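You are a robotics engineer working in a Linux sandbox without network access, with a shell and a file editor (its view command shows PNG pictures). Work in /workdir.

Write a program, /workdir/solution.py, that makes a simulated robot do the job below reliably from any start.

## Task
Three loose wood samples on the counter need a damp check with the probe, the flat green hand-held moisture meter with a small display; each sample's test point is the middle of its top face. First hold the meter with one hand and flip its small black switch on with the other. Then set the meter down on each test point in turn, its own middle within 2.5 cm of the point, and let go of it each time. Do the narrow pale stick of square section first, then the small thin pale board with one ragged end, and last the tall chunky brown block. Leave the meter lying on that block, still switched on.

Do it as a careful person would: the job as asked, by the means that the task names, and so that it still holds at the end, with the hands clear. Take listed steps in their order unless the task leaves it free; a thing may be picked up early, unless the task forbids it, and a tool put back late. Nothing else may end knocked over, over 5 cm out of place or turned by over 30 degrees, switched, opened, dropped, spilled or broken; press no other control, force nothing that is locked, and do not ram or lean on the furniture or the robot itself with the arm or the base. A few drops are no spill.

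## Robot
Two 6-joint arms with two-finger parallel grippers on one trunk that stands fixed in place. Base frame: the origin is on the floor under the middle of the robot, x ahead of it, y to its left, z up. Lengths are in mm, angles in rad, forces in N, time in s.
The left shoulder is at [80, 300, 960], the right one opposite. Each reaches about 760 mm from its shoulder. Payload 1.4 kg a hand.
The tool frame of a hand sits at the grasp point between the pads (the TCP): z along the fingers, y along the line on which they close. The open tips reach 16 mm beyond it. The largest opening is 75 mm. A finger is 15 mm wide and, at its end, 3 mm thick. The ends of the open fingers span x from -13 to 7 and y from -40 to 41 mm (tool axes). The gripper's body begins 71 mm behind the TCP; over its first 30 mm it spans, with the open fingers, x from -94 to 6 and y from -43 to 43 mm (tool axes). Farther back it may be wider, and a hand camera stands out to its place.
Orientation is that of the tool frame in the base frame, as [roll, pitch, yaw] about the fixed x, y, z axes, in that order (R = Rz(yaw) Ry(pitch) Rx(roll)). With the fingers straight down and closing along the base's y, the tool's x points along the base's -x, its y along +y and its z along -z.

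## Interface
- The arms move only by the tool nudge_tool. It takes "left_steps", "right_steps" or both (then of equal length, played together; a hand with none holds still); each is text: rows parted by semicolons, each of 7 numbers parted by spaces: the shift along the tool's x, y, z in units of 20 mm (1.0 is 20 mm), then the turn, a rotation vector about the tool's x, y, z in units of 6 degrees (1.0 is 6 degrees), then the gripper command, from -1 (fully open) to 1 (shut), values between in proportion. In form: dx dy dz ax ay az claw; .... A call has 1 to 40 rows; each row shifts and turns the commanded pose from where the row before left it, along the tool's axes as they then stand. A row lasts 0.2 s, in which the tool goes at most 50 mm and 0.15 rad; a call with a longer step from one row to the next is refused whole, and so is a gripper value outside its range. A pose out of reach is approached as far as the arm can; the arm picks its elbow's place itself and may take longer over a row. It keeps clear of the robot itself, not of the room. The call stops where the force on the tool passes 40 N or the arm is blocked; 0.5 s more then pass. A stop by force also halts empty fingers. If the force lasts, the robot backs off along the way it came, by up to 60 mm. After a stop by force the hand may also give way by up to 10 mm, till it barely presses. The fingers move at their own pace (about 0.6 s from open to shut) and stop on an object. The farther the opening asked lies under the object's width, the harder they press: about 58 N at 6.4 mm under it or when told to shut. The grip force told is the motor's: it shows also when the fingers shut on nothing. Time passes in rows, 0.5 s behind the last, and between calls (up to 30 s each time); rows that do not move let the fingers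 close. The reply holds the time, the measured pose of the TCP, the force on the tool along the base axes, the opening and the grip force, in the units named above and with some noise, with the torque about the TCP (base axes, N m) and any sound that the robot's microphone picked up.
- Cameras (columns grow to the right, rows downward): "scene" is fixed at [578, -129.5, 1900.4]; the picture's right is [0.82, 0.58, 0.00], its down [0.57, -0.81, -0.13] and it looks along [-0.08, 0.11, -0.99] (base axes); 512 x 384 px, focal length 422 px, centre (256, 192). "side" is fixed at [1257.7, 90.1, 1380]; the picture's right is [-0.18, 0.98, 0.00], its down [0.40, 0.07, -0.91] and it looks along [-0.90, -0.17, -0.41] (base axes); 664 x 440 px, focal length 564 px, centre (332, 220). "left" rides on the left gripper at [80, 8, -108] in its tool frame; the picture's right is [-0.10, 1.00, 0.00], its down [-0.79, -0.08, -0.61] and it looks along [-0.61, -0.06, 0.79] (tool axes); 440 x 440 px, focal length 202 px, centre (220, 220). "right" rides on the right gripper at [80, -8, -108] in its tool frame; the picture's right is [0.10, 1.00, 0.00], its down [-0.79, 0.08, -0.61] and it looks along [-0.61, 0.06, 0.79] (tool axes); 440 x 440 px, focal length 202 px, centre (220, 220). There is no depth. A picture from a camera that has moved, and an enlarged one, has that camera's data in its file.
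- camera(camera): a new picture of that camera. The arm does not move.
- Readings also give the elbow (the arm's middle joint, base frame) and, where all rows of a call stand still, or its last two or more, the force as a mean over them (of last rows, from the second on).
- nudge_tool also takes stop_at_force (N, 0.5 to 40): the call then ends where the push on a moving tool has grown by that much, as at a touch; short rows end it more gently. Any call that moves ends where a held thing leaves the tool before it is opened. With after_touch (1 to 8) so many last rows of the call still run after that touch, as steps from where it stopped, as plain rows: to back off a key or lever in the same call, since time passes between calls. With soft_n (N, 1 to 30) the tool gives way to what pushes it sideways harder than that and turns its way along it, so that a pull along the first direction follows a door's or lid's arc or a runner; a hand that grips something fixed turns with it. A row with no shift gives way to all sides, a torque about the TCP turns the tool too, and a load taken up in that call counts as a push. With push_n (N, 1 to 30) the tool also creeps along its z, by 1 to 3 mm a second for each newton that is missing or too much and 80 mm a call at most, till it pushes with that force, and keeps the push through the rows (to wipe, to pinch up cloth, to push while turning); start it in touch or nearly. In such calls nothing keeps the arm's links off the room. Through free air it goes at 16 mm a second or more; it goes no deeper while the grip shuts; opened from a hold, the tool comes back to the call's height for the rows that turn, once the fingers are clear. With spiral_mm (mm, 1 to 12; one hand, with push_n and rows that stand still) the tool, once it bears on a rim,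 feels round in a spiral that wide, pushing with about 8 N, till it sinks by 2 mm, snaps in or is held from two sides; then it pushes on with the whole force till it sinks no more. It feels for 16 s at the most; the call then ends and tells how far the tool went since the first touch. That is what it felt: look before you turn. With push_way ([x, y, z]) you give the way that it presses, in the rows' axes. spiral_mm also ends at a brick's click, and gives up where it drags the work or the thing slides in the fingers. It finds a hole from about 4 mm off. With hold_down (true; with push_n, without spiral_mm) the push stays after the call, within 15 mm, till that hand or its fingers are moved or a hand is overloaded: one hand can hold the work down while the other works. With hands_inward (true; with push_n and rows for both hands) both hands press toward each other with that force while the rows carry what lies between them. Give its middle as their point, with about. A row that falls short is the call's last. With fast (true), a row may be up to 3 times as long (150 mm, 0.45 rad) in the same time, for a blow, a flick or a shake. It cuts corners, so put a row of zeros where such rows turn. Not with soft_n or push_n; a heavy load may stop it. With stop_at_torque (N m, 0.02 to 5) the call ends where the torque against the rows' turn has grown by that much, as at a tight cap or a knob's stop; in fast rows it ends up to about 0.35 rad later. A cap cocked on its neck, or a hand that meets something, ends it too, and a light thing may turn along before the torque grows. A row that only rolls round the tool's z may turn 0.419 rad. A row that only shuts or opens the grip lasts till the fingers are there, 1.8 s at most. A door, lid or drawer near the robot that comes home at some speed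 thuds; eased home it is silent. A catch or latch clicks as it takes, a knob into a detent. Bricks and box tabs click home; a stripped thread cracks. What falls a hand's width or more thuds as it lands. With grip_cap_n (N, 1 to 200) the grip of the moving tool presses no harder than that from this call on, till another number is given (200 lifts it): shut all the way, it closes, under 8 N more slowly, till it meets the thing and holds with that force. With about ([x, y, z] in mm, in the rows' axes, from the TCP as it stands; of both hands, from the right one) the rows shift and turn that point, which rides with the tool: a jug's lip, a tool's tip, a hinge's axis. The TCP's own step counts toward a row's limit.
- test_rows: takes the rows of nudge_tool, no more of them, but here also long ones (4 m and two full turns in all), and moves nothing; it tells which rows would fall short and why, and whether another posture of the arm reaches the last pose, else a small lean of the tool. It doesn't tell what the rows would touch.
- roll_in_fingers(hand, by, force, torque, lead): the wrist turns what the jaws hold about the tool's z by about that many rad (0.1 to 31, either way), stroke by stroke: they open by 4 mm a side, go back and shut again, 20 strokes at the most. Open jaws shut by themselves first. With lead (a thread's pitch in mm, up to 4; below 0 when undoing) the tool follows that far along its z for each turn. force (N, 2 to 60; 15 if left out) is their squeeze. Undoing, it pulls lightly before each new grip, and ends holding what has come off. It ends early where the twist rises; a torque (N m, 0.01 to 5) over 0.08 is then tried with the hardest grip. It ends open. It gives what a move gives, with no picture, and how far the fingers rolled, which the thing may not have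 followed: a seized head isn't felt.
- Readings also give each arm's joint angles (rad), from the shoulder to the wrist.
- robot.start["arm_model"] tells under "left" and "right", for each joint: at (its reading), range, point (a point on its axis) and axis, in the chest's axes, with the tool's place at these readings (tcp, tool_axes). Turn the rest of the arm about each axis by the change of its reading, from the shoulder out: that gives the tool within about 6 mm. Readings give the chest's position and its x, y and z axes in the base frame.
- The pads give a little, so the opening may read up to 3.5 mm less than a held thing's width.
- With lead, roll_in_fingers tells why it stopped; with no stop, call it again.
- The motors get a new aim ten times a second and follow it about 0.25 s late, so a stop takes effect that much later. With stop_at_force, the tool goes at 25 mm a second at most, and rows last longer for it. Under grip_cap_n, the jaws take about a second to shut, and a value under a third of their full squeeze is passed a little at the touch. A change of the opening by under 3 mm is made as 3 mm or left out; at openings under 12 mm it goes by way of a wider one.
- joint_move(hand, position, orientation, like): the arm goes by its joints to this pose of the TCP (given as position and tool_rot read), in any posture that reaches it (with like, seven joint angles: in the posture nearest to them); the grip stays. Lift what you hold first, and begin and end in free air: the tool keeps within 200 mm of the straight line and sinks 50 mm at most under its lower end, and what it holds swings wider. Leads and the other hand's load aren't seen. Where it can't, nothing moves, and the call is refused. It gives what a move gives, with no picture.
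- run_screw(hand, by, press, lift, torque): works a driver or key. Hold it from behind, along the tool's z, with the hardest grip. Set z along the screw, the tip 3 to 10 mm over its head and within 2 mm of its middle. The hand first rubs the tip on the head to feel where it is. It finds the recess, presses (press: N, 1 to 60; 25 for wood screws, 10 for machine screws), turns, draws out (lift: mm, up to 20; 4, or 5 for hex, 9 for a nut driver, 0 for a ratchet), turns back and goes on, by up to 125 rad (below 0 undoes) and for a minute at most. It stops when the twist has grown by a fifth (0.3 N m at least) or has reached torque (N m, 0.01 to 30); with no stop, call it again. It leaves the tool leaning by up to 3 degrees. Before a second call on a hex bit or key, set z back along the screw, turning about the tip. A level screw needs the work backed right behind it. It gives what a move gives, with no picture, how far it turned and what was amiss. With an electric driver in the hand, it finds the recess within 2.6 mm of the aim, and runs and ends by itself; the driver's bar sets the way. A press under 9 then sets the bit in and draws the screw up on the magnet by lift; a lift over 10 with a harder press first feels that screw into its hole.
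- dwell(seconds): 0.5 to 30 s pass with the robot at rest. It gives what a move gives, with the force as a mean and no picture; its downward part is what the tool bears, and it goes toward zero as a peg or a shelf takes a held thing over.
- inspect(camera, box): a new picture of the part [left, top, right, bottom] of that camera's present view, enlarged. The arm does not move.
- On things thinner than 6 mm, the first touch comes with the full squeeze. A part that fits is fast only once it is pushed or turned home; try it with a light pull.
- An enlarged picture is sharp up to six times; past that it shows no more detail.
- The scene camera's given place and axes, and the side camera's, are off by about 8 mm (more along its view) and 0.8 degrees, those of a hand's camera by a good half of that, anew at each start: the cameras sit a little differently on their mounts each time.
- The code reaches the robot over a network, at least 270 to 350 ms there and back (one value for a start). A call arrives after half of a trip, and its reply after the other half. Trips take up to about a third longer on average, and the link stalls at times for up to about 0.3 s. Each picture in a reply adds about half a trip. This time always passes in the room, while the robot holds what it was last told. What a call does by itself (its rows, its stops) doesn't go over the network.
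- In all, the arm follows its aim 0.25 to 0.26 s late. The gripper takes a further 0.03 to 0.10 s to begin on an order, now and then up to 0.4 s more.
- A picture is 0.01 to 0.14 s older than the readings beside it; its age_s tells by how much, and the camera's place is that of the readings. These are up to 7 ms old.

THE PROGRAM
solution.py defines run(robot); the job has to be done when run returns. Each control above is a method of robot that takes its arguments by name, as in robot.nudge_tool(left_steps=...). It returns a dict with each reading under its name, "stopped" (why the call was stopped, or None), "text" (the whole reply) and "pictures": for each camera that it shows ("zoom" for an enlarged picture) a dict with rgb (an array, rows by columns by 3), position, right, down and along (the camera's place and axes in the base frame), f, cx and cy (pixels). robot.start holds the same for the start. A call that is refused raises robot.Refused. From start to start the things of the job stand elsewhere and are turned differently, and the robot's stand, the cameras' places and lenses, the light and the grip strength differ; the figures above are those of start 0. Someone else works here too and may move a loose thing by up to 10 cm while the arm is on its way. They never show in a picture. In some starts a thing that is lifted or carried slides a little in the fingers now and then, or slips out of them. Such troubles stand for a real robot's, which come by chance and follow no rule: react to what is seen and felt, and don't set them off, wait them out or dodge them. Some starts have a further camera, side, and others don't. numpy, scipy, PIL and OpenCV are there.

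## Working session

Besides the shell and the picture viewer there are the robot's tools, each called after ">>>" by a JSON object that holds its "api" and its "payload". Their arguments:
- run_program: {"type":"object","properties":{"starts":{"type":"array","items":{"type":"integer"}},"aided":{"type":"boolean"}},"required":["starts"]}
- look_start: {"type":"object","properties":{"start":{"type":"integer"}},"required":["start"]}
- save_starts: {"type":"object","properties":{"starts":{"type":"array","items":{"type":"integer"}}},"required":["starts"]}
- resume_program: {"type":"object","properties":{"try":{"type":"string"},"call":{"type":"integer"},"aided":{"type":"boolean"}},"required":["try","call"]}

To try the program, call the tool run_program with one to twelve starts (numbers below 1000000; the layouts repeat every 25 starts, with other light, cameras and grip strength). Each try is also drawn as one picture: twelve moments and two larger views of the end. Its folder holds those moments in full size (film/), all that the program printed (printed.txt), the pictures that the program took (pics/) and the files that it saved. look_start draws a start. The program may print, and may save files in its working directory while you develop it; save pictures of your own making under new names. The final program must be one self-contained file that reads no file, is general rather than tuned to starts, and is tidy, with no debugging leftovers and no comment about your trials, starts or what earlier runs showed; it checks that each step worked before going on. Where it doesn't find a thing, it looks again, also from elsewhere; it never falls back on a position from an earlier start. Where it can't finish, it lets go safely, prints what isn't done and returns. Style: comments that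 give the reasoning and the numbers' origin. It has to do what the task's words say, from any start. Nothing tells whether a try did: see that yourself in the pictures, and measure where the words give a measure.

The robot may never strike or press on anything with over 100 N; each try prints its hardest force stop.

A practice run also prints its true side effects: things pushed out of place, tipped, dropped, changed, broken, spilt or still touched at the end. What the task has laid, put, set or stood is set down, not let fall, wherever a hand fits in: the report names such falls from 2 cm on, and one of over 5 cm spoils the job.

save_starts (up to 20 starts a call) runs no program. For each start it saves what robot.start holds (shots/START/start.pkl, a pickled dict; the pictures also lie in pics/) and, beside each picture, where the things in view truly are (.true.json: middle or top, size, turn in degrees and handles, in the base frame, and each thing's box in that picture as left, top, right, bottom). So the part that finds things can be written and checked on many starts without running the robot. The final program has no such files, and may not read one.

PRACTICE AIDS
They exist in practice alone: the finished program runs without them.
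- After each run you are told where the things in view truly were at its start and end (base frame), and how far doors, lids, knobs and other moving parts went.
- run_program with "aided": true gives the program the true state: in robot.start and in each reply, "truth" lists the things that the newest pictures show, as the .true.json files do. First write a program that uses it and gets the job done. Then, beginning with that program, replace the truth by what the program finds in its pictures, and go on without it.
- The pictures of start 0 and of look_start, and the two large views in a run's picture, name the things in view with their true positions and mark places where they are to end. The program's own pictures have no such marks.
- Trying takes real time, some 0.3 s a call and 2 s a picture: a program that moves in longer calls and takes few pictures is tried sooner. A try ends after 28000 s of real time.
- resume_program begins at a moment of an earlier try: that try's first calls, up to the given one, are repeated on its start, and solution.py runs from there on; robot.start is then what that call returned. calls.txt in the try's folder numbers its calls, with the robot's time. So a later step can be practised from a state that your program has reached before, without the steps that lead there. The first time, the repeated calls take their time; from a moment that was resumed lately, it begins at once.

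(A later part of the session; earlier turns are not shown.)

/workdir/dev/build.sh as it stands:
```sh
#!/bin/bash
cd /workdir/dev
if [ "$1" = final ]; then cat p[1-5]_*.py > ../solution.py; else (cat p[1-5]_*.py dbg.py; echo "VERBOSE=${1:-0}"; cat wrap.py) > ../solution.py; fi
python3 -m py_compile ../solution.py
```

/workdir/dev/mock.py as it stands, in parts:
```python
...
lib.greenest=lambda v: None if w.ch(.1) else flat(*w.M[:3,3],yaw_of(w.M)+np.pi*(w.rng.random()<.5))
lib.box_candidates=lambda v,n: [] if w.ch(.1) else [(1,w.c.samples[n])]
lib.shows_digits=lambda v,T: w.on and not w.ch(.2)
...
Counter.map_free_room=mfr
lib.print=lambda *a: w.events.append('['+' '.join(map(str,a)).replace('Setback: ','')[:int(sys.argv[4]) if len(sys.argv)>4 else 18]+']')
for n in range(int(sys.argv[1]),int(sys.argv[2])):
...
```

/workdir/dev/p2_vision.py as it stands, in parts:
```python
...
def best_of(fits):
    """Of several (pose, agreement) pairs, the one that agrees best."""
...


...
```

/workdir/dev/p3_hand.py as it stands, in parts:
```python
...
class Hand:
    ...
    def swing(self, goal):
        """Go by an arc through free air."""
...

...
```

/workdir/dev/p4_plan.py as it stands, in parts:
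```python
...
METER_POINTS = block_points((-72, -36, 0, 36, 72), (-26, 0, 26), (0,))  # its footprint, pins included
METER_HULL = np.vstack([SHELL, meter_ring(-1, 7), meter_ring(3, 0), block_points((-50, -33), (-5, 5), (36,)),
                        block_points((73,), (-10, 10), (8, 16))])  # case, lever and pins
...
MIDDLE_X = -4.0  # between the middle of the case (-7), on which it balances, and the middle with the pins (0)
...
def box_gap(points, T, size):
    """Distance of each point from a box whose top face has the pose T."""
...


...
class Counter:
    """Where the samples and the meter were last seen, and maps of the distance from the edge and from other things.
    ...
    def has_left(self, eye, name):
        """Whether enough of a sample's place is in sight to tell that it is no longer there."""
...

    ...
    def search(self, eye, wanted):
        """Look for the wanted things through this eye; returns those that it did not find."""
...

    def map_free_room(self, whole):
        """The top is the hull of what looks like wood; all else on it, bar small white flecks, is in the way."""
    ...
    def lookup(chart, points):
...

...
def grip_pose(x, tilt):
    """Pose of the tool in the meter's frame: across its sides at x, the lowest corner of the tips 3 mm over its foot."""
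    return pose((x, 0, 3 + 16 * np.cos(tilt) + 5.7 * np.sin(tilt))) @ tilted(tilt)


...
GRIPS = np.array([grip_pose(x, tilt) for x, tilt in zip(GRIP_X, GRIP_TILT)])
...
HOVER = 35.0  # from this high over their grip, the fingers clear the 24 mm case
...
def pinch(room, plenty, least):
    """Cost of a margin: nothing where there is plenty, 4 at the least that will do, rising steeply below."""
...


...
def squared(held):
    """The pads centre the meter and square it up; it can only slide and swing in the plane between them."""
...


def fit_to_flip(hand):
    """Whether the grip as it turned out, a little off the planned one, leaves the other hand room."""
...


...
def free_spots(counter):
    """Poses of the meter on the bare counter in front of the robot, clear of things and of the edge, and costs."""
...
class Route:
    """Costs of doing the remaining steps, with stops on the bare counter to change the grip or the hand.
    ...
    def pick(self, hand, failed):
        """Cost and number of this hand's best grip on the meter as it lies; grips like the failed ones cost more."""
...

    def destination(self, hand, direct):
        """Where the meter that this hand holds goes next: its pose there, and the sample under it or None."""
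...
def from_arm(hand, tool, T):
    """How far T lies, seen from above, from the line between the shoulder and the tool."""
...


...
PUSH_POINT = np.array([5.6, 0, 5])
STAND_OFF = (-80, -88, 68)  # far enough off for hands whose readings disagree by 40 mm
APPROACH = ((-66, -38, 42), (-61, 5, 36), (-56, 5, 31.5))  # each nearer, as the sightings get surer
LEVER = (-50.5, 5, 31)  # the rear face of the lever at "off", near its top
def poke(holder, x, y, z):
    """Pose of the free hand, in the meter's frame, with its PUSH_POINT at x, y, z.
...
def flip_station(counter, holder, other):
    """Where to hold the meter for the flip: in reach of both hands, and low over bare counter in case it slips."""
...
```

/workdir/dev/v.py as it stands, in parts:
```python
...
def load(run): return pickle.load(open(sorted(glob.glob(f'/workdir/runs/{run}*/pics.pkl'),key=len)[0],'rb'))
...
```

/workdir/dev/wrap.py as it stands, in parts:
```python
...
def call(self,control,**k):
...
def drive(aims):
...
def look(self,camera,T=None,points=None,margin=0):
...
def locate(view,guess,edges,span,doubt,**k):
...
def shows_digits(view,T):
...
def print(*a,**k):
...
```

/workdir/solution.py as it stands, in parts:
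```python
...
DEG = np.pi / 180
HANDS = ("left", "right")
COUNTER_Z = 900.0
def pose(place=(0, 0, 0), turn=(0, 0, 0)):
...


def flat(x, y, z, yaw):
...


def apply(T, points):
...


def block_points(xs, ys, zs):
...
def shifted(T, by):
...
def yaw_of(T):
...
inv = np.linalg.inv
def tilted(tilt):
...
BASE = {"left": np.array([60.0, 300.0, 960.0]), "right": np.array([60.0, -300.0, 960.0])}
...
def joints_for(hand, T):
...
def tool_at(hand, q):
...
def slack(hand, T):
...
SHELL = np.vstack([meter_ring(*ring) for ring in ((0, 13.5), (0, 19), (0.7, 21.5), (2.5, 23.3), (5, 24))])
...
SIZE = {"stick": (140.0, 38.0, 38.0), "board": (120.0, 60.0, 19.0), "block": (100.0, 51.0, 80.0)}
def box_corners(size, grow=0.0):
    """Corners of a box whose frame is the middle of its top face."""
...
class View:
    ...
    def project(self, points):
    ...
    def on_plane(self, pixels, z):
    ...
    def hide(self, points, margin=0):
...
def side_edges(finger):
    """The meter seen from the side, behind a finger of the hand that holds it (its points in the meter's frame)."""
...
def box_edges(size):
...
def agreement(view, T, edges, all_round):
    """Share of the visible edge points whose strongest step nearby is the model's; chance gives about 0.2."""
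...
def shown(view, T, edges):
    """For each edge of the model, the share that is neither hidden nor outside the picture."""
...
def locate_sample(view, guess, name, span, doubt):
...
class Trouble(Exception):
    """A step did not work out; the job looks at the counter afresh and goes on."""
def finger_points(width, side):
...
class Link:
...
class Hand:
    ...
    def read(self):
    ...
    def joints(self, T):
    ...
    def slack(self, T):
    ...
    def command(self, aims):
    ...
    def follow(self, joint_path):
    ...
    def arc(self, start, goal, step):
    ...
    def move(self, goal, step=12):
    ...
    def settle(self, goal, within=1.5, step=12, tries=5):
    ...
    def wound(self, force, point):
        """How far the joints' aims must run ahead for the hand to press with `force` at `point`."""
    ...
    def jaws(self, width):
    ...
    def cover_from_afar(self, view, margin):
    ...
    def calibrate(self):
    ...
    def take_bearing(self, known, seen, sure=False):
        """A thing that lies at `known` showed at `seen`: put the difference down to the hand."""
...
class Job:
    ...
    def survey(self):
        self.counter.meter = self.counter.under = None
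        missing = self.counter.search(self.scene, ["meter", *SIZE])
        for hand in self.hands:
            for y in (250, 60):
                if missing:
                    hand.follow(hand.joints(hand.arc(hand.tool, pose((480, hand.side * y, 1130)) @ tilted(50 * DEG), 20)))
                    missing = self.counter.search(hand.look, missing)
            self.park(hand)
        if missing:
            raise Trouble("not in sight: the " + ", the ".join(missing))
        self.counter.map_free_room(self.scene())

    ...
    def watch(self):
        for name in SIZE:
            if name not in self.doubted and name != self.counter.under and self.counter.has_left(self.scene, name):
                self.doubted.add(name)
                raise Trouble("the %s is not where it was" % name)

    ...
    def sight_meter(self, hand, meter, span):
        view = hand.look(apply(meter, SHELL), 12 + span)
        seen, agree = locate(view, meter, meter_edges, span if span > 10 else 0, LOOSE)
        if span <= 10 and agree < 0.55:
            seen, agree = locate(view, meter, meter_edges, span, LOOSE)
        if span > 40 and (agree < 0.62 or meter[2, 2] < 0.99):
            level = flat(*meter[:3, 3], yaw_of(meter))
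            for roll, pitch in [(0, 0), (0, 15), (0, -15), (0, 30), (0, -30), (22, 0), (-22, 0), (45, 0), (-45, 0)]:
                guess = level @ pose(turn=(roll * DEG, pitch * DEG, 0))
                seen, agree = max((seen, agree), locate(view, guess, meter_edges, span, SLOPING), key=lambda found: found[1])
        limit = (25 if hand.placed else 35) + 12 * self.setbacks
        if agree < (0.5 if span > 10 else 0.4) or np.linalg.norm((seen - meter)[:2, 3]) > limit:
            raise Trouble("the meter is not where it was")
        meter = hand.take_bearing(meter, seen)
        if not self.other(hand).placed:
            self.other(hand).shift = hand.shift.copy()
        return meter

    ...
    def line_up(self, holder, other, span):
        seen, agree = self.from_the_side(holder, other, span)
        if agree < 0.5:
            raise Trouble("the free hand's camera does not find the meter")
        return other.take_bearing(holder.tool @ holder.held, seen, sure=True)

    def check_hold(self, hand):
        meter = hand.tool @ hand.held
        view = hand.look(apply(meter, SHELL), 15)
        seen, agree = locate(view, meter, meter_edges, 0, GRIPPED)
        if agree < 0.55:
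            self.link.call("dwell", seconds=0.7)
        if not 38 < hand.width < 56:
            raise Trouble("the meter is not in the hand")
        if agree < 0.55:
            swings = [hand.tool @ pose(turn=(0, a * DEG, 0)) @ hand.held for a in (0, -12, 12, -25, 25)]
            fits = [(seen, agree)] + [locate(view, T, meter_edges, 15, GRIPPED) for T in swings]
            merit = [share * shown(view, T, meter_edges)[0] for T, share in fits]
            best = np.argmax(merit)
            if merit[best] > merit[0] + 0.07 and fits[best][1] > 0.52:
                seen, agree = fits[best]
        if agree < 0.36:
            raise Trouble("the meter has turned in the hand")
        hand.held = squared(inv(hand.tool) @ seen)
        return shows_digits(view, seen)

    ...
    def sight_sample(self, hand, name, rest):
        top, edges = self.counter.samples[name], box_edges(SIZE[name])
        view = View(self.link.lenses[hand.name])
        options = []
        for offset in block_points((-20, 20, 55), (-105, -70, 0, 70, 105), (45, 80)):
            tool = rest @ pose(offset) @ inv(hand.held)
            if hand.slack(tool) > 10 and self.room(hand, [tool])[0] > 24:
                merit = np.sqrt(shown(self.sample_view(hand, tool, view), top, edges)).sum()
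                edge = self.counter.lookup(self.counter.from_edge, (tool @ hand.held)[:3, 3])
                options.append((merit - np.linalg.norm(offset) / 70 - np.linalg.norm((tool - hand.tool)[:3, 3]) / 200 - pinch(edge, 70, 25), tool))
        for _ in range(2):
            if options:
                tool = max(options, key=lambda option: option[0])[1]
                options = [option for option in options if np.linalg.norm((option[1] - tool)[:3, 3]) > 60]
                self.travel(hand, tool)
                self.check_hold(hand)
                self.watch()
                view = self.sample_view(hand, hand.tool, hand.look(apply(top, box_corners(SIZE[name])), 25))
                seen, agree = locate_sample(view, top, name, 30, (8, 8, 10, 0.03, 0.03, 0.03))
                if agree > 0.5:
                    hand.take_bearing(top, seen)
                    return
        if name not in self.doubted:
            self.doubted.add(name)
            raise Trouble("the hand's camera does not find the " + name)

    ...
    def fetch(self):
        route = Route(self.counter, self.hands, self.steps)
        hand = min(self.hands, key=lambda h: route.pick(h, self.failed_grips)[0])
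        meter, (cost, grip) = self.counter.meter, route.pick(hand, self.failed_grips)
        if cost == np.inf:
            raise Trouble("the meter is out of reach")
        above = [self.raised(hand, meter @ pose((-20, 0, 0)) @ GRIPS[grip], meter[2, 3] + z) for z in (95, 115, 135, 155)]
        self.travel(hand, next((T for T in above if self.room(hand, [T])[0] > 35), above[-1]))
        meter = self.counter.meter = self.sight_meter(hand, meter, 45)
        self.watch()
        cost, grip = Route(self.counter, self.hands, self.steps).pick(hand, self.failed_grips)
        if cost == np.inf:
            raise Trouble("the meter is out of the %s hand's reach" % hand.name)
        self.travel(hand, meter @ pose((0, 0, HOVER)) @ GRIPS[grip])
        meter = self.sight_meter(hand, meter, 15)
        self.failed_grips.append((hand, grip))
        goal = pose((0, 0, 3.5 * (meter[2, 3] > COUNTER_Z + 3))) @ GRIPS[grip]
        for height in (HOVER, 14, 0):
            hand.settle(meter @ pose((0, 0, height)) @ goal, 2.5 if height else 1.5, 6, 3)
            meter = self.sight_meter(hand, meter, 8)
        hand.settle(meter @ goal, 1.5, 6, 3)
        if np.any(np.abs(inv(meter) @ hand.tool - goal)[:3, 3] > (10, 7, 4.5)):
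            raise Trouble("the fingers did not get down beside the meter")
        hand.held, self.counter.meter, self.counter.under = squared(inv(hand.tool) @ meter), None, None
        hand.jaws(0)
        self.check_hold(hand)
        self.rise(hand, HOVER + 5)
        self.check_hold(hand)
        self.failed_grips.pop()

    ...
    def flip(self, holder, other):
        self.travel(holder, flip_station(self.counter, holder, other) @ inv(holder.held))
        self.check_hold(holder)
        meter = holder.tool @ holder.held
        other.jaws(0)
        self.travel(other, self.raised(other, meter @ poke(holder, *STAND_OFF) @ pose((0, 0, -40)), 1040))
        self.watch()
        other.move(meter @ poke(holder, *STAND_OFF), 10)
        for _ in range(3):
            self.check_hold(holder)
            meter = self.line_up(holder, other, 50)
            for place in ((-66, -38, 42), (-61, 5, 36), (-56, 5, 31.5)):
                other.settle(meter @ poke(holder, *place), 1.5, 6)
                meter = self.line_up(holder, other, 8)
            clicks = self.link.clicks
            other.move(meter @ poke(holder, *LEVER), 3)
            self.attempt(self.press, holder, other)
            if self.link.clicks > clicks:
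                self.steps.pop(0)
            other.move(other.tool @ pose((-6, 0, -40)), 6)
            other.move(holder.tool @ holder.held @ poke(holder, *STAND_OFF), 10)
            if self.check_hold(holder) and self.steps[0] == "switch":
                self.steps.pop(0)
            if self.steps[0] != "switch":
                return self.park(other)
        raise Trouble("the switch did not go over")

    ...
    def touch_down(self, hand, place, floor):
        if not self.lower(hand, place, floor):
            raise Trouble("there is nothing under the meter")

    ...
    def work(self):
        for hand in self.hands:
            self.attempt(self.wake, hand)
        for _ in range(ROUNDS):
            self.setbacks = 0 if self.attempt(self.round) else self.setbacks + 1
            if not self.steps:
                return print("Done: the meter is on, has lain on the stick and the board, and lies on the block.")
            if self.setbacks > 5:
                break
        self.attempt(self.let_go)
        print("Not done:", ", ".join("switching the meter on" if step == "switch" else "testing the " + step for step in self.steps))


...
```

```bash
cd /workdir/dev; python3 - <<'EOF'
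s=open('p4_plan.py').read()
s=s.replace('''"""Pose of the tool in the meter's frame: across its sides at x, the lowest corner of the tips 3 mm over its foot."""''','''"""Pose of the tool in the meter's frame: across its sides at x, the tips' lowest corner 3 mm over its foot."""''')
open('p4_plan.py','w').write(s)
EOF
cat > p5_job.py <<'EOF'


# ---------------------------------------------------------------- the job
STEPS = ("switch", "stick", "board", "block")
ROUNDS = 30  # the job takes four to seven where nothing goes wrong; the rest is for slips and moved things
# How far the meter may lie from where a hand expects it, along and about its own axes (see fit):
LOOSE = (12, 12, 12, 0.06, 0.06, 0.06)  # by the errors of one hand
ASKEW = (20, 20, 20, 0.12, 0.12, 0.08)  # by those of both hands
SLOPING = (12, 12, 12, 0.2, 0.2, 0.08)  # when it leans on something
GRIPPED = (12, 2, 12, 0.02, 0.08, 0.02)  # between the pads
# The case is 43 to 52 mm wide; the opening may read 3.5 mm less, or a little more where the sides taper.
HELD_MIN, HELD_MAX = 38, 56
ON_POINT = 14  # the task allows 25 mm; the rest is kept for the error of the look from above


class Job:
    """`steps` is what is left to do, and `setbacks` counts the rounds in a row that went wrong.

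    `doubted` holds the samples that have to be looked for anew, `laid_on` the one that the meter was just left on,
    and `failed_grips` the grips that did not lift it.
    """

    def __init__(self, robot):
        self.link = Link(robot)
        self.hands = [Hand(self.link, name) for name in HANDS]
        self.counter = Counter()
        self.steps = list(STEPS)
        self.doubted = set()
        self.laid_on, self.setbacks, self.failed_grips = None, 0, []

    @property
    def holder(self):
        return next((hand for hand in self.hands if hand.held is not None), None)

    def other(self, hand):
        return self.hands[hand is self.hands[0]]

    def route(self):
        return Route(self.counter, self.hands, self.steps)

    # ------------------------------------------------------------ moving about
    def room(self, hand, path):
        """For each tool pose, how far the hand and its load stay from all that is on the counter."""
        points = hand.points()
        if hand.held is not None:
            points = np.vstack([points, apply(hand.held, METER_POINTS)])
        points = apply(np.array(path), points)
        room = self.counter.room(points)
        if self.counter.meter is not None:
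            room = np.minimum(room, box_gap(points, self.counter.meter @ pose((0, 0, 34)), (146, 54, 34)).min(-1))
        return room

    @staticmethod
    def raised(hand, T, level):
        """A tool pose lifted to this level; drawn in and tipped forward as far as it takes to stay in reach."""
        T = shifted(T, (0, 0, max(level - T[2, 3], 0)))
        inward = (BASE[hand.name] - T[:3, 3]) * (1, 1, 0)
        share, tip = (a.ravel() for a in np.meshgrid(np.arange(0, 0.3, 0.005), np.arange(0, 45, 2) * DEG))
        options = np.array([shifted(T, inward * s) @ pose(turn=(0, -t, 0)) for s, t in zip(share, tip)])
        return options[(share + 0.5 * tip + np.maximum(12 - hand.slack(options), 0)).argmin()]

    def rise(self, hand, by):
        hand.move(self.raised(hand, hand.tool, hand.tool[2, 3] + by), 6)

    def travel(self, hand, goal):
        """Go by the lowest way that keeps 28 mm clear, so that a meter that slips has not far to fall.

        The levels run from the block's top to well over it with a load. Near its ends a way may be as tight as they.
        """
        start, best = hand.tool, (np.inf, None)
        for level in (0, 980, 1005, 1030, 1055, 1080, 1110):
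            stops = [start] + [self.raised(hand, T, level) for T in (start, goal) if T[2, 3] < level] + [goal]
            path = [T for a, b in zip(stops, stops[1:]) for T in hand.arc(a, b, 16)]
            room = self.room(hand, [start] + path)
            places = np.array([start] + path)[:, :3, 3]
            from_ends = [room[k] + 0.2 * norm(places - places[k], axis=1) - 3 for k in (0, -1)]
            lack = (np.minimum(28, np.minimum(*from_ends)) - room).max()
            if lack < best[0] - 1:
                best = lack, path
            if lack <= 0:
                break
        hand.follow(hand.joints(best[1]))

    def park(self, hand):
        """Take an empty hand up and back, out of the scene camera's view of the counter."""
        goal = pose((290, hand.side * 360, 1100), (0, 0, hand.side * 0.2)) @ tilted(55 * DEG)
        if norm((hand.tool - goal)[:3, 3]) > 60:
            # A hand that lies level beside the other one backs out the way it came.
            if norm((hand.tool - self.other(hand).tool)[:3, 3]) < 170 and hand.tool[2, 2] > -0.4:
                hand.move(shifted(hand.tool @ pose((-15, 0, -70)), (0, 0, 25)), 8)
            if hand.tool[2, 3] < 1030:
                self.rise(hand, 1040 - hand.tool[2, 3])
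            self.travel(hand, goal)
        if hand.claw > -1:
            hand.jaws(OPEN)

    @staticmethod
    def wake(hand):
        """The hands begin below the counter's top: lift this one, and calibrate it against a plain background."""
        hand.move(shifted(hand.tool, (0, 0, 100)), 20)
        x = hand.tool[0, 3] + 10
        for y, tilt in ((310, 20), (250, 10), (340, 30)):
            hand.swing(pose((x, hand.side * y, 1040)) @ tilted(tilt * DEG))
            if hand.calibrate():
                break

    # ------------------------------------------------------------ looking from above
    def scene(self, points=None, margin=0):
        """A picture from the scene camera, with the robot and its load masked."""
        view = self.link.look("scene", None, points, margin)
        for hand in self.hands:
            hand.cover_from_afar(view, 12)
        if self.holder:
            view.hide(apply(self.holder.tool @ self.holder.held, METER_HULL), 12)
        return view

    def survey(self):
        """Find the meter and the samples; what the scene camera misses, the hands' cameras seek from four places."""
        self.counter.meter = self.counter.under = None
        missing = self.counter.search(self.scene, ["meter", *SIZE])
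        for hand in self.hands:
            for y in (250, 60):
                if missing:
                    hand.swing(pose((480, hand.side * y, 1130)) @ tilted(50 * DEG))
                    missing = self.counter.search(hand.look, missing)
            self.park(hand)
        if missing:
            raise Trouble("not in sight: the " + ", the ".join(missing))
        self.counter.map_free_room(self.scene())

    def look_out(self, hand):
        """Find the doubted samples while this hand holds the meter, moving its arm aside where it may hide them."""
        missing = self.counter.search(self.scene, [name for name in SIZE if name in self.doubted])
        been = [self.counter.samples[name] for name in missing]
        for _ in range(3):
            if missing:
                # 105 mm clears the block, wherever it may now stand.
                spots = [shifted(T, (0, 0, 105)) @ inv(hand.held) for T in free_spots(self.counter)[0]]
                spots = [T for T in spots if hand.slack(T) > 10] or [hand.tool]
                self.rise(hand, max(spots[0][2, 3] - hand.tool[2, 3], 0))
                been.append(max(spots, key=lambda T: min(from_arm(hand, T, B) for B in been)))
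                self.travel(hand, been[-1])
                missing = self.counter.search(self.scene, missing)
        if missing:
            raise Trouble("not in sight: the " + ", the ".join(missing))

    def watch(self):
        """Someone may have moved a sample while the arm was on its way: check before the hand goes down."""
        for name in SIZE:
            if name not in self.doubted and name != self.counter.under and self.counter.has_left(self.scene, name):
                self.doubted.add(name)
                raise Trouble("the %s is not where it was" % name)

    def sight_from_above(self, hand):
        """Correct the hand's place by the meter that it holds, as seen by the camera that placed the samples."""
        meter = hand.tool @ hand.held
        view = self.link.look("scene", None, apply(meter, SHELL), 35)
        for each in self.hands:
            each.cover_from_afar(view, 5)
        seen, agree = locate(view, meter, meter_edges, 16, (10, 10, 10, 0.03, 0.03, 0.03), all_round=0.6)
        if agree > 0.35:
            believed, seen = (apply(T, [(0, 0, 22)])[0] for T in (meter, seen))
            hand.shift = hand.shift + view.on_plane(view.project(seen), believed[2]) - believed

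    # ------------------------------------------------------------ looking with the hands
    def sight_meter(self, hand, meter, span):
        """Find the lying meter within `span` mm of its expected pose, and take the hand's bearing from it."""
        view = hand.look(apply(meter, SHELL), 12 + span)
        # Close up the last sighting is the best start; a search could jump to another distance.
        seen, agree = locate(view, meter, meter_edges, span if span > 10 else 0, LOOSE)
        if span <= 10 and agree < 0.55:
            seen, agree = locate(view, meter, meter_edges, span, LOOSE)
        # How a meter leans is hard to see from straight above, so the first look tries other slopes.
        if span > 40 and (agree < 0.62 or meter[2, 2] < 0.99):
            level = flat(*meter[:3, 3], yaw_of(meter))
            slopes = [(0, 0), (0, 15), (0, -15), (0, 30), (0, -30), (22, 0), (-22, 0), (45, 0), (-45, 0)]
            guesses = [level @ pose(turn=(roll * DEG, pitch * DEG, 0)) for roll, pitch in slopes]
            seen, agree = best_of([(seen, agree)] + [locate(view, T, meter_edges, span, SLOPING) for T in guesses])
        # More than a hand's own error means that the meter was moved, unless fresh surveys keep giving the same.
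        limit = (25 if hand.placed else 35) + 12 * self.setbacks
        if agree < (0.5 if span > 10 else 0.4) or norm((seen - meter)[:2, 3]) > limit:
            raise Trouble("the meter is not where it was")
        meter = hand.take_bearing(meter, seen)
        if not self.other(hand).placed:  # much of the shift is the scene camera's, and so the same for both hands
            self.other(hand).shift = hand.shift.copy()
        return meter

    @staticmethod
    def from_the_side(holder, other, span):
        """The held meter's pose as the free hand's camera sees it, and its agreement."""
        meter = holder.tool @ holder.held
        view = other.look(apply(meter, SHELL), 12 + span)
        edges = side_edges(apply(inv(holder.held), finger_points(holder.width, -holder.side)))
        if span <= 10:
            return locate(view, meter, edges, span, LOOSE)
        # At first the hands may disagree by 10 degrees, and the search only shifts: try three slopes, then once more.
        best = best_of(locate(view, meter @ pose(turn=(0, a * DEG, 0)), edges, span, ASKEW) for a in (0, 5, -5))
        return best_of([best, locate(view, best[0], edges, span, ASKEW)])

    def line_up(self, holder, other, span):
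        """Bring the free hand's bearing into line with the holder's."""
        seen, agree = self.from_the_side(holder, other, span)
        # A shape that has slid along the case still agrees to about 0.6 with its long edges alone.
        if agree < 0.65 - 0.05 * self.setbacks:
            raise Trouble("the free hand's camera does not find the meter")
        return other.take_bearing(holder.tool @ holder.held, seen, sure=True)

    def check_hold(self, hand):
        """See that the meter is still in the hand and how it now sits there; returns whether its display is lit."""
        meter = hand.tool @ hand.held
        view = hand.look(apply(meter, SHELL), 15)
        seen, agree = locate(view, meter, meter_edges, 0, GRIPPED)
        if agree < 0.55:
            self.link.call("dwell", seconds=0.7)  # time for the fingers to shut, if it has just slipped out
        if not HELD_MIN < hand.width < HELD_MAX:
            raise Trouble("the meter is not in the hand")
        if agree < 0.55:
            # It may have slid or swung. A pose that hides most of its outline agrees too easily, and is rated down.
            swings = [hand.tool @ pose(turn=(0, a * DEG, 0)) @ hand.held for a in (0, -12, 12, -25, 25)]
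            fits = [(seen, agree)] + [locate(view, T, meter_edges, 15, GRIPPED) for T in swings]
            merit = [share * shown(view, T, meter_edges)[0] for T, share in fits]
            best = np.argmax(merit)
            if merit[best] > merit[0] + 0.07 and fits[best][1] > 0.52:
                seen, agree = fits[best]
        if agree < 0.36:
            raise Trouble("the meter has turned in the hand")
        hand.held = squared(inv(hand.tool) @ seen)
        return shows_digits(view, seen)

    @staticmethod
    def past_load(hand, tool, view):
        """The view as it would be from this tool pose, with the fingers and the held meter masked."""
        view.T, view.hidden[:] = tool @ hand.mount, 0
        for part in (finger_points(hand.width, 1), finger_points(hand.width, -1), apply(hand.held, METER_HULL)):
            view.hide(apply(tool, part), 1.5)
        return view

    def viewpoints(self, hand, name, rest):
        """Tool poses near the meter's place of rest, best first: most of the sample in sight, and little detour."""
        top, edges = self.counter.samples[name], box_edges(SIZE[name])
        view = View(self.link.lenses[hand.name])
        options = []
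        for offset in block_points((-20, 20, 55), (-105, -70, 0, 70, 105), (45, 80)):
            tool = rest @ pose(offset) @ inv(hand.held)
            if hand.slack(tool) > 10 and self.room(hand, [tool])[0] > 24:
                merit = np.sqrt(shown(self.past_load(hand, tool, view), top, edges)).sum()
                edge = self.counter.lookup(self.counter.from_edge, (tool @ hand.held)[:3, 3])
                cost = norm(offset) / 70 + norm((tool - hand.tool)[:3, 3]) / 200 + pinch(edge, 70, 25)
                options.append((cost - merit, tool))
        return [tool for _, tool in sorted(options, key=lambda option: option[0])]

    def sight_sample(self, hand, name, rest):
        """Take the hand's bearing from the sample, from beside it: straight over it the meter would hide it."""
        top = self.counter.samples[name]
        tools = self.viewpoints(hand, name, rest)
        for tool in tools[:1] + [T for T in tools if norm((T - tools[0])[:3, 3]) > 60][:1]:
            self.travel(hand, tool)
            self.check_hold(hand)
            self.watch()
            view = hand.look(apply(top, box_corners(SIZE[name])), 25)
            view = self.past_load(hand, hand.tool, view)
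            seen, agree = locate_sample(view, top, name, 30, (8, 8, 10, 0.03, 0.03, 0.03))
            if agree > 0.5:
                hand.take_bearing(top, seen)
                return
        # Where the scene camera has just found it anew, that sighting has to do.
        if name not in self.doubted:
            self.doubted.add(name)
            raise Trouble("the hand's camera does not find the " + name)

    # ------------------------------------------------------------ picking the meter up
    def fetch(self):
        """Come down on the meter in stages, with a new sighting at each, grip it by its sides and lift it."""
        route = self.route()
        hand = min(self.hands, key=lambda h: route.pick(h, self.failed_grips)[0])
        meter, (cost, grip) = self.counter.meter, route.pick(hand, self.failed_grips)
        if cost == np.inf:
            raise Trouble("the meter is out of reach")
        # The first look is from high enough to clear the block, should that have been moved.
        above = [self.raised(hand, meter @ pose((-20, 0, 0)) @ GRIPS[grip], meter[2, 3] + z)
                 for z in (95, 115, 135, 155)]
        self.travel(hand, next((T for T in above if self.room(hand, [T])[0] > 35), above[-1]))
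        meter = self.counter.meter = self.sight_meter(hand, meter, 45)
        self.watch()
        cost, grip = self.route().pick(hand, self.failed_grips)
        if cost == np.inf:
            raise Trouble("the meter is out of the %s hand's reach" % hand.name)
        self.travel(hand, meter @ pose((0, 0, HOVER)) @ GRIPS[grip])
        meter = self.sight_meter(hand, meter, 15)
        self.failed_grips.append((hand, grip))  # until it has lifted the meter
        # On a sample the tips stay a little higher, or they might pinch the wood as well.
        goal = pose((0, 0, 3.5 * (meter[2, 3] > COUNTER_Z + 3))) @ GRIPS[grip]
        for height in (HOVER, 14, 0):
            hand.settle(meter @ pose((0, 0, height)) @ goal, 2.5 if height else 1.5, tries=3)
            meter = self.sight_meter(hand, meter, 8)
        hand.settle(meter @ goal)
        # The open fingers have 11 mm to spare on each side, and the pads must get well onto the 24 mm case.
        if np.any(np.abs(inv(meter) @ hand.tool - goal)[:3, 3] > (10, 7, 4.5)):
            raise Trouble("the fingers did not get down beside the meter")
        hand.held, self.counter.meter, self.counter.under = squared(inv(hand.tool) @ meter), None, None
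        hand.jaws(0)
        self.check_hold(hand)
        self.rise(hand, HOVER + 5)
        self.check_hold(hand)
        self.failed_grips.pop()

    # ------------------------------------------------------------ the switch
    def press(self, holder, other):
        """Push the lever harder and harder until it clicks; a switch takes 2 to 25 N.

        Both arms are soft and would only bend away, so both are wound up against each other by the same force.
        """
        meter = holder.tool @ holder.held
        lever = apply(meter, [LEVER])[0]
        way = meter[:3, :3] @ (1, 0, -0.2)  # a little downward, so that the fingers do not ride up the lever
        per_newton = {holder: holder.wound(-way, lever), other: other.wound(way, lever)}
        base = {hand: joints_for(hand.name, hand.aim)[0] for hand in per_newton}

        def aims(forces):
            return {hand: [tool_at(hand.name, base[hand] + f * per_newton[hand]) for f in forces] for hand in base}

        clicks, force = self.link.clicks, 0
        for peak in range(2, 27, 2):
            if min(slack(hand.name, T) for hand, (T,) in aims([peak]).items()) < 1:
                break
            # An arm that ends a call far behind its aim counts as blocked, so over 8 N each push eases off again.
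            forces = list(np.arange(peak, force, -0.7)[::-1])
            force = min(peak, 8)
            if peak > force:
                forces += [peak, *range(peak, force - 1, -2)]
            drive(aims(forces))
            if self.link.clicks > clicks or holder.width < HELD_MIN:
                break
            # Push no harder once the fingers are past the lever, short of it or over its top.
            seen, agree = self.from_the_side(holder, other, 8)
            x, y, z = apply(inv(seen) @ other.tool, [PUSH_POINT])[0]
            if agree < 0.4 or x > LEVER[0] + 12 or holder.side * y < -4 or z > 36:
                break
        drive(aims(np.linspace(force, 0, force + 2)[1:]))

    def flip(self, holder, other):
        """Hold the meter out and push its lever over with the free hand; a click or a lit display proves it on."""
        self.travel(holder, flip_station(self.counter, holder, other) @ inv(holder.held))
        self.check_hold(holder)
        meter = holder.tool @ holder.held
        other.jaws(0)
        self.travel(other, self.raised(other, meter @ poke(holder, *STAND_OFF) @ pose((0, 0, -40)), 1040))
        self.watch()
        other.move(meter @ poke(holder, *STAND_OFF), 10)
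        for _ in range(3):
            self.check_hold(holder)
            meter = self.line_up(holder, other, 50)
            for place in APPROACH:
                other.settle(meter @ poke(holder, *place))
                meter = self.line_up(holder, other, 8)
            clicks = self.link.clicks
            other.move(meter @ poke(holder, *LEVER), 3)
            self.attempt(self.press, holder, other)
            if self.link.clicks > clicks:
                self.steps.pop(0)
            # Draw back along the fingers, so as not to sweep the lever back.
            other.move(other.tool @ pose((-6, 0, -40)), 6)
            other.move(holder.tool @ holder.held @ poke(holder, *STAND_OFF), 10)
            if self.check_hold(holder) and self.steps[0] == "switch":
                self.steps.pop(0)
            if self.steps[0] != "switch":
                self.park(other)
                return
        raise Trouble("the switch did not go over")

    # ------------------------------------------------------------ setting the meter down
    @staticmethod
    def lower(hand, place, floor):
        """Sink in steps of 4 mm, steering toward `place`; returns whether the meter landed above `floor`.

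        Friction drowns the force of a light touch. The touch shows instead in the hand staying 9 mm behind its aim,
        which is more than friction holds back and still only a few newtons; most of that is then taken back.
        """
        start, asked, sank = hand.tool[2, 3], 0.0, 4.0
        while hand.tool[2, 3] > floor:
            before = hand.tool[:3, 3]
            step = np.r_[np.clip(place - before, -3, 3)[:2] * 0.6 * (sank > 2.5), -4]
            hand.command([shifted(hand.aim, step / 2), shifted(hand.aim, step)])
            asked, sank = asked + 4, before[2] - hand.tool[2, 3]
            if asked - (start - hand.tool[2, 3]) >= 9:
                hand.command([shifted(hand.aim, (0, 0, 8))])
                return True
        return False

    def touch_down(self, hand, place, floor):
        if not self.lower(hand, place, floor):
            raise Trouble("there is nothing under the meter")

    def release(self, hand):
        self.counter.meter, hand.held = hand.tool @ hand.held, None
        hand.jaws(OPEN)
        self.rise(hand, HOVER + 10)

    def deliver(self, hand):
        """Lay the meter on the next sample, or on the counter if the route goes by a new grip, and let go."""
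        rest, support = self.route().destination(hand, True)
        self.watch()
        if support:
            self.sight_sample(hand, support, rest)
        self.travel(hand, rest @ pose((0, 0, HOVER)) @ inv(hand.held))
        self.watch()
        self.check_hold(hand)
        self.sight_from_above(hand)
        hand.settle(rest @ pose((0, 0, 14)) @ inv(hand.held))
        self.check_hold(hand)
        self.sight_from_above(hand)
        goal = rest @ inv(hand.held)
        hand.move(shifted(goal, (0, 0, 7)), 4)
        # The lowest sample is 19 mm high, so a meter that has missed it is not let go on the counter beside it.
        self.touch_down(hand, goal[:3, 3], goal[2, 3] - (13 if support else 30))
        # The soft arm may creep as it bears down, and the stick is narrow. With the height now known, a second
        # landing can stop just at the touch.
        if support and norm((hand.tool - goal)[:2, 3]) > 4.5:
            goal[2, 3] = hand.tool[2, 3]
            self.rise(hand, 16)
            hand.settle(shifted(goal, (0, 0, 16)), tries=3)
            hand.move(shifted(goal, (0, 0, 8)), 4)
            self.lower(hand, goal[:3, 3], goal[2, 3] + 1.5)
        self.release(hand)
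        self.laid_on = support

    def put_aside(self, hand):
        """Set the meter on a free spot by touch alone, when the cameras are of no help."""
        rest, _ = self.route().destination(hand, False)
        self.travel(hand, rest @ pose((0, 0, HOVER + 20)) @ inv(hand.held))
        self.touch_down(hand, hand.tool[:3, 3], COUNTER_Z - 15)
        self.release(hand)

    # ------------------------------------------------------------ the rounds
    def take_stock(self):
        """Strike off the step that the survey shows done. A meter that is off has tested nothing."""
        counter, laid_on, self.laid_on = self.counter, self.laid_on, None
        if counter.lit is False:
            self.steps = list(STEPS)
        elif counter.lit and self.steps[0] == "switch":
            self.steps.pop(0)
        elif laid_on and laid_on == counter.under:
            if norm((counter.meter @ pose((MIDDLE_X, 0, 0)) - counter.samples[laid_on])[:2, 3]) < ON_POINT:
                self.steps.pop(0)

    def clear_hands(self):
        for hand in self.hands:
            if hand.width < 4:  # shut on nothing
                hand.held = None
            if hand.held is None:
                self.park(hand)

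    def round(self):
        """Carry the meter one stage on, from wherever the last round left it."""
        self.clear_hands()
        if self.holder and self.setbacks >= 3:  # this grip leads nowhere
            self.put_aside(self.holder)
            return
        if self.holder:
            self.look_out(self.holder)
            self.check_hold(self.holder)
        else:
            self.survey()
            self.take_stock()
            if not self.steps:
                return
            self.fetch()
        hand = self.holder
        if self.steps[0] == "switch" and fit_to_flip(hand):
            # The free hand's bearing at the flip holds for that posture alone, and includes the holder's error.
            other = self.other(hand)
            bearing = other.skew, other.shift, other.placed
            try:
                self.flip(hand, other)
            finally:
                other.skew, other.shift, other.placed = bearing
        self.deliver(hand)
        self.doubted.clear()

    def let_go(self):
        """On giving up: set the meter down on a free spot, failing that where it is, and take the hands away."""
        self.clear_hands()
        if self.holder:
            try:
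                self.put_aside(self.holder)
            except Trouble:
                if self.holder:
                    self.touch_down(self.holder, self.holder.tool[:3, 3], COUNTER_Z - 15)
                    self.release(self.holder)
            self.clear_hands()

    def attempt(self, step, *arguments):
        try:
            step(*arguments)
        except (Trouble, self.link.robot.Refused) as trouble:
            print("Setback:", trouble)
            return False
        return True

    def work(self):
        for hand in self.hands:
            self.attempt(self.wake, hand)
        for _ in range(ROUNDS):
            self.setbacks = 0 if self.attempt(self.round) else self.setbacks + 1
            if not self.steps:
                print("Done: the meter is on, has lain on the stick and the board, and lies on the block.")
                return
            if self.setbacks > 5:
                break
        self.attempt(self.let_go)
        undone = ["switching the meter on" if step == "switch" else "testing the " + step for step in self.steps]
        print("Not done:", ", ".join(undone))


def run(robot):
    Job(robot).work()
EOF
awk 'length>120{print FILENAME": "FNR": "length}' p[1-5]_*.py
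sed -i 's/lambda v,n: \[\] if w.ch(.1) else \[(1,w.c.samples\[n\])\]/lambda v,n: [] if w.ch(.1) else [w.c.samples[n]]/' mock.py
./build.sh final; python3 -m pyflakes ../solution.py 2>&1 | head; grep -n "\.lead\|FAINT\|[^_]sample(" ../solution.py dbg.py wrap.py | head
(OMP_NUM_THREADS=1 timeout 500 python3 mock.py 0 6 1 > m0.txt 2>&1 &  OMP_NUM_THREADS=1 timeout 500 python3 mock.py 6 10 3 > m1.txt 2>&1; wait); cut -c1-330 m0.txt m1.txt
```

```text
python3.13: No module named pyflakes
0 202 10s counter moved block [the switch did not] [the block is not w] [the free hand's ca] counter on [the board is not w] counter stick [the board is not w] [the block is not w] board block [Done: the meter is]
1 171 11s [the free hand's ca] on counter stick SLIP [the arm was stoppe] counter counter board block [Done: the meter is]
2 84 7s on [the board is not w] stick board block [Done: the meter is]
3 125 10s counter SLIP [the arm was stoppe] on stick [the board is not w] board block [Done: the meter is]
4 131 8s counter on moved block stick SLIP [the arm was stoppe] board SLIP [the arm was stoppe] block [Done: the meter is]
5 127 11s [the block is not w] [x] on counter [the arm was stoppe] stick SLIP [the arm was stoppe] board [the arm was stoppe] block [Done: the meter is]
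6 95 10s [x] on stick board [the stick is not w] block [Done: the meter is]
7 148 11s [the stick is not w] moved board [the board is not w] on stick counter board [x] [the arm was stoppe] block [Done: the meter is]
8 93 12s on stick [the block is not w] board [the block is not w] [the board is not w] block [Done: the meter is]
9 189 19s moved stick [the board is not w] counter on stick counter board [x] [the block is not w] [the board is not w] [the arm was stoppe] counter(fell 49) [the meter is not w] SLIP [the arm was stoppe] SLIP [the arm was stoppe] SLIP [the arm was stoppe] [not in sight: the ] [the meter is out o] [Not done: testing ]
```

```bash
cd /workdir/dev; python3 - <<'EOF'
s=open('p5_job.py').read()
s=s.replace("# The lowest sample is 19 mm high, so a meter that has missed it is not let go on the counter beside it.","# The lowest sample is 19 mm high: a meter that sinks 13 mm too deep has missed it.")
open('p5_job.py','w').write(s)
EOF
./build.sh final; python3 - <<'EOF'
import ast,re,collections,builtins
src=open('/workdir/solution.py').read(); t=ast.parse(src)
defs=[n.name for n in ast.walk(t) if isinstance(n,(ast.FunctionDef,ast.ClassDef))]
for n in t.body:
    if isinstance(n,ast.Assign): defs+=[x.id for x in ast.walk(n.targets[0]) if isinstance(x,ast.Name)]
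    if isinstance(n,(ast.Import,ast.ImportFrom)): defs+=[a.asname or a.name for a in n.names]
use=collections.Counter([n.id for n in ast.walk(t) if isinstance(n,ast.Name) and isinstance(n.ctx,ast.Load)]+[n.attr for n in ast.walk(t) if isinstance(n,ast.Attribute) and isinstance(n.ctx,ast.Load)])
print('unused',[d for d in defs if not use[d]])
stored={n.id for n in ast.walk(t) if isinstance(n,ast.Name) and isinstance(n.ctx,ast.Store)}|{a.arg for a in ast.walk(t) if isinstance(a,ast.arg)}|set(defs)|set(dir(builtins))|{'trouble'}
print('undefined',{n.id for n in ast.walk(t) if isinstance(n,ast.Name)}-stored)
print(len(src.splitlines()))
EOF
ls ../runs/019_start18 ../runs/019_start18/film; ls ../runs/019_start18/pics | head -8; head -5 ../runs/019_start18/calls.txt | cut -c1-200; df -h /workdir | tail -1
```

```text
unused ['run', '__init__', '__init__', '__init__', '__init__', '__init__', '__init__']
undefined set()
1604
../runs/019_start18:
calls.txt
film
film.png
log.txt
moves.pkl
pics
pics.pkl
printed.txt
solution.py

../runs/019_start18/film:
00_0s.png
01_20s.png
02_51s.png
03_78s.png
04_102s.png
05_152s.png
06_196s.png
07_249s.png
08_305s.png
09_361s.png
10_454s.png
11_458s.png
000_left.json
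000_left.png
000_right.json
000_right.png
000_scene.json
000_scene.png
000_side.json
000_side.png
1 1.7 s nudge_tool
2 3.6 s nudge_tool
3 4.1 s inspect
4 6.5 s nudge_tool
5 8.3 s nudge_tool
/dev/vda        252G  6.5G   75G   8% /
```

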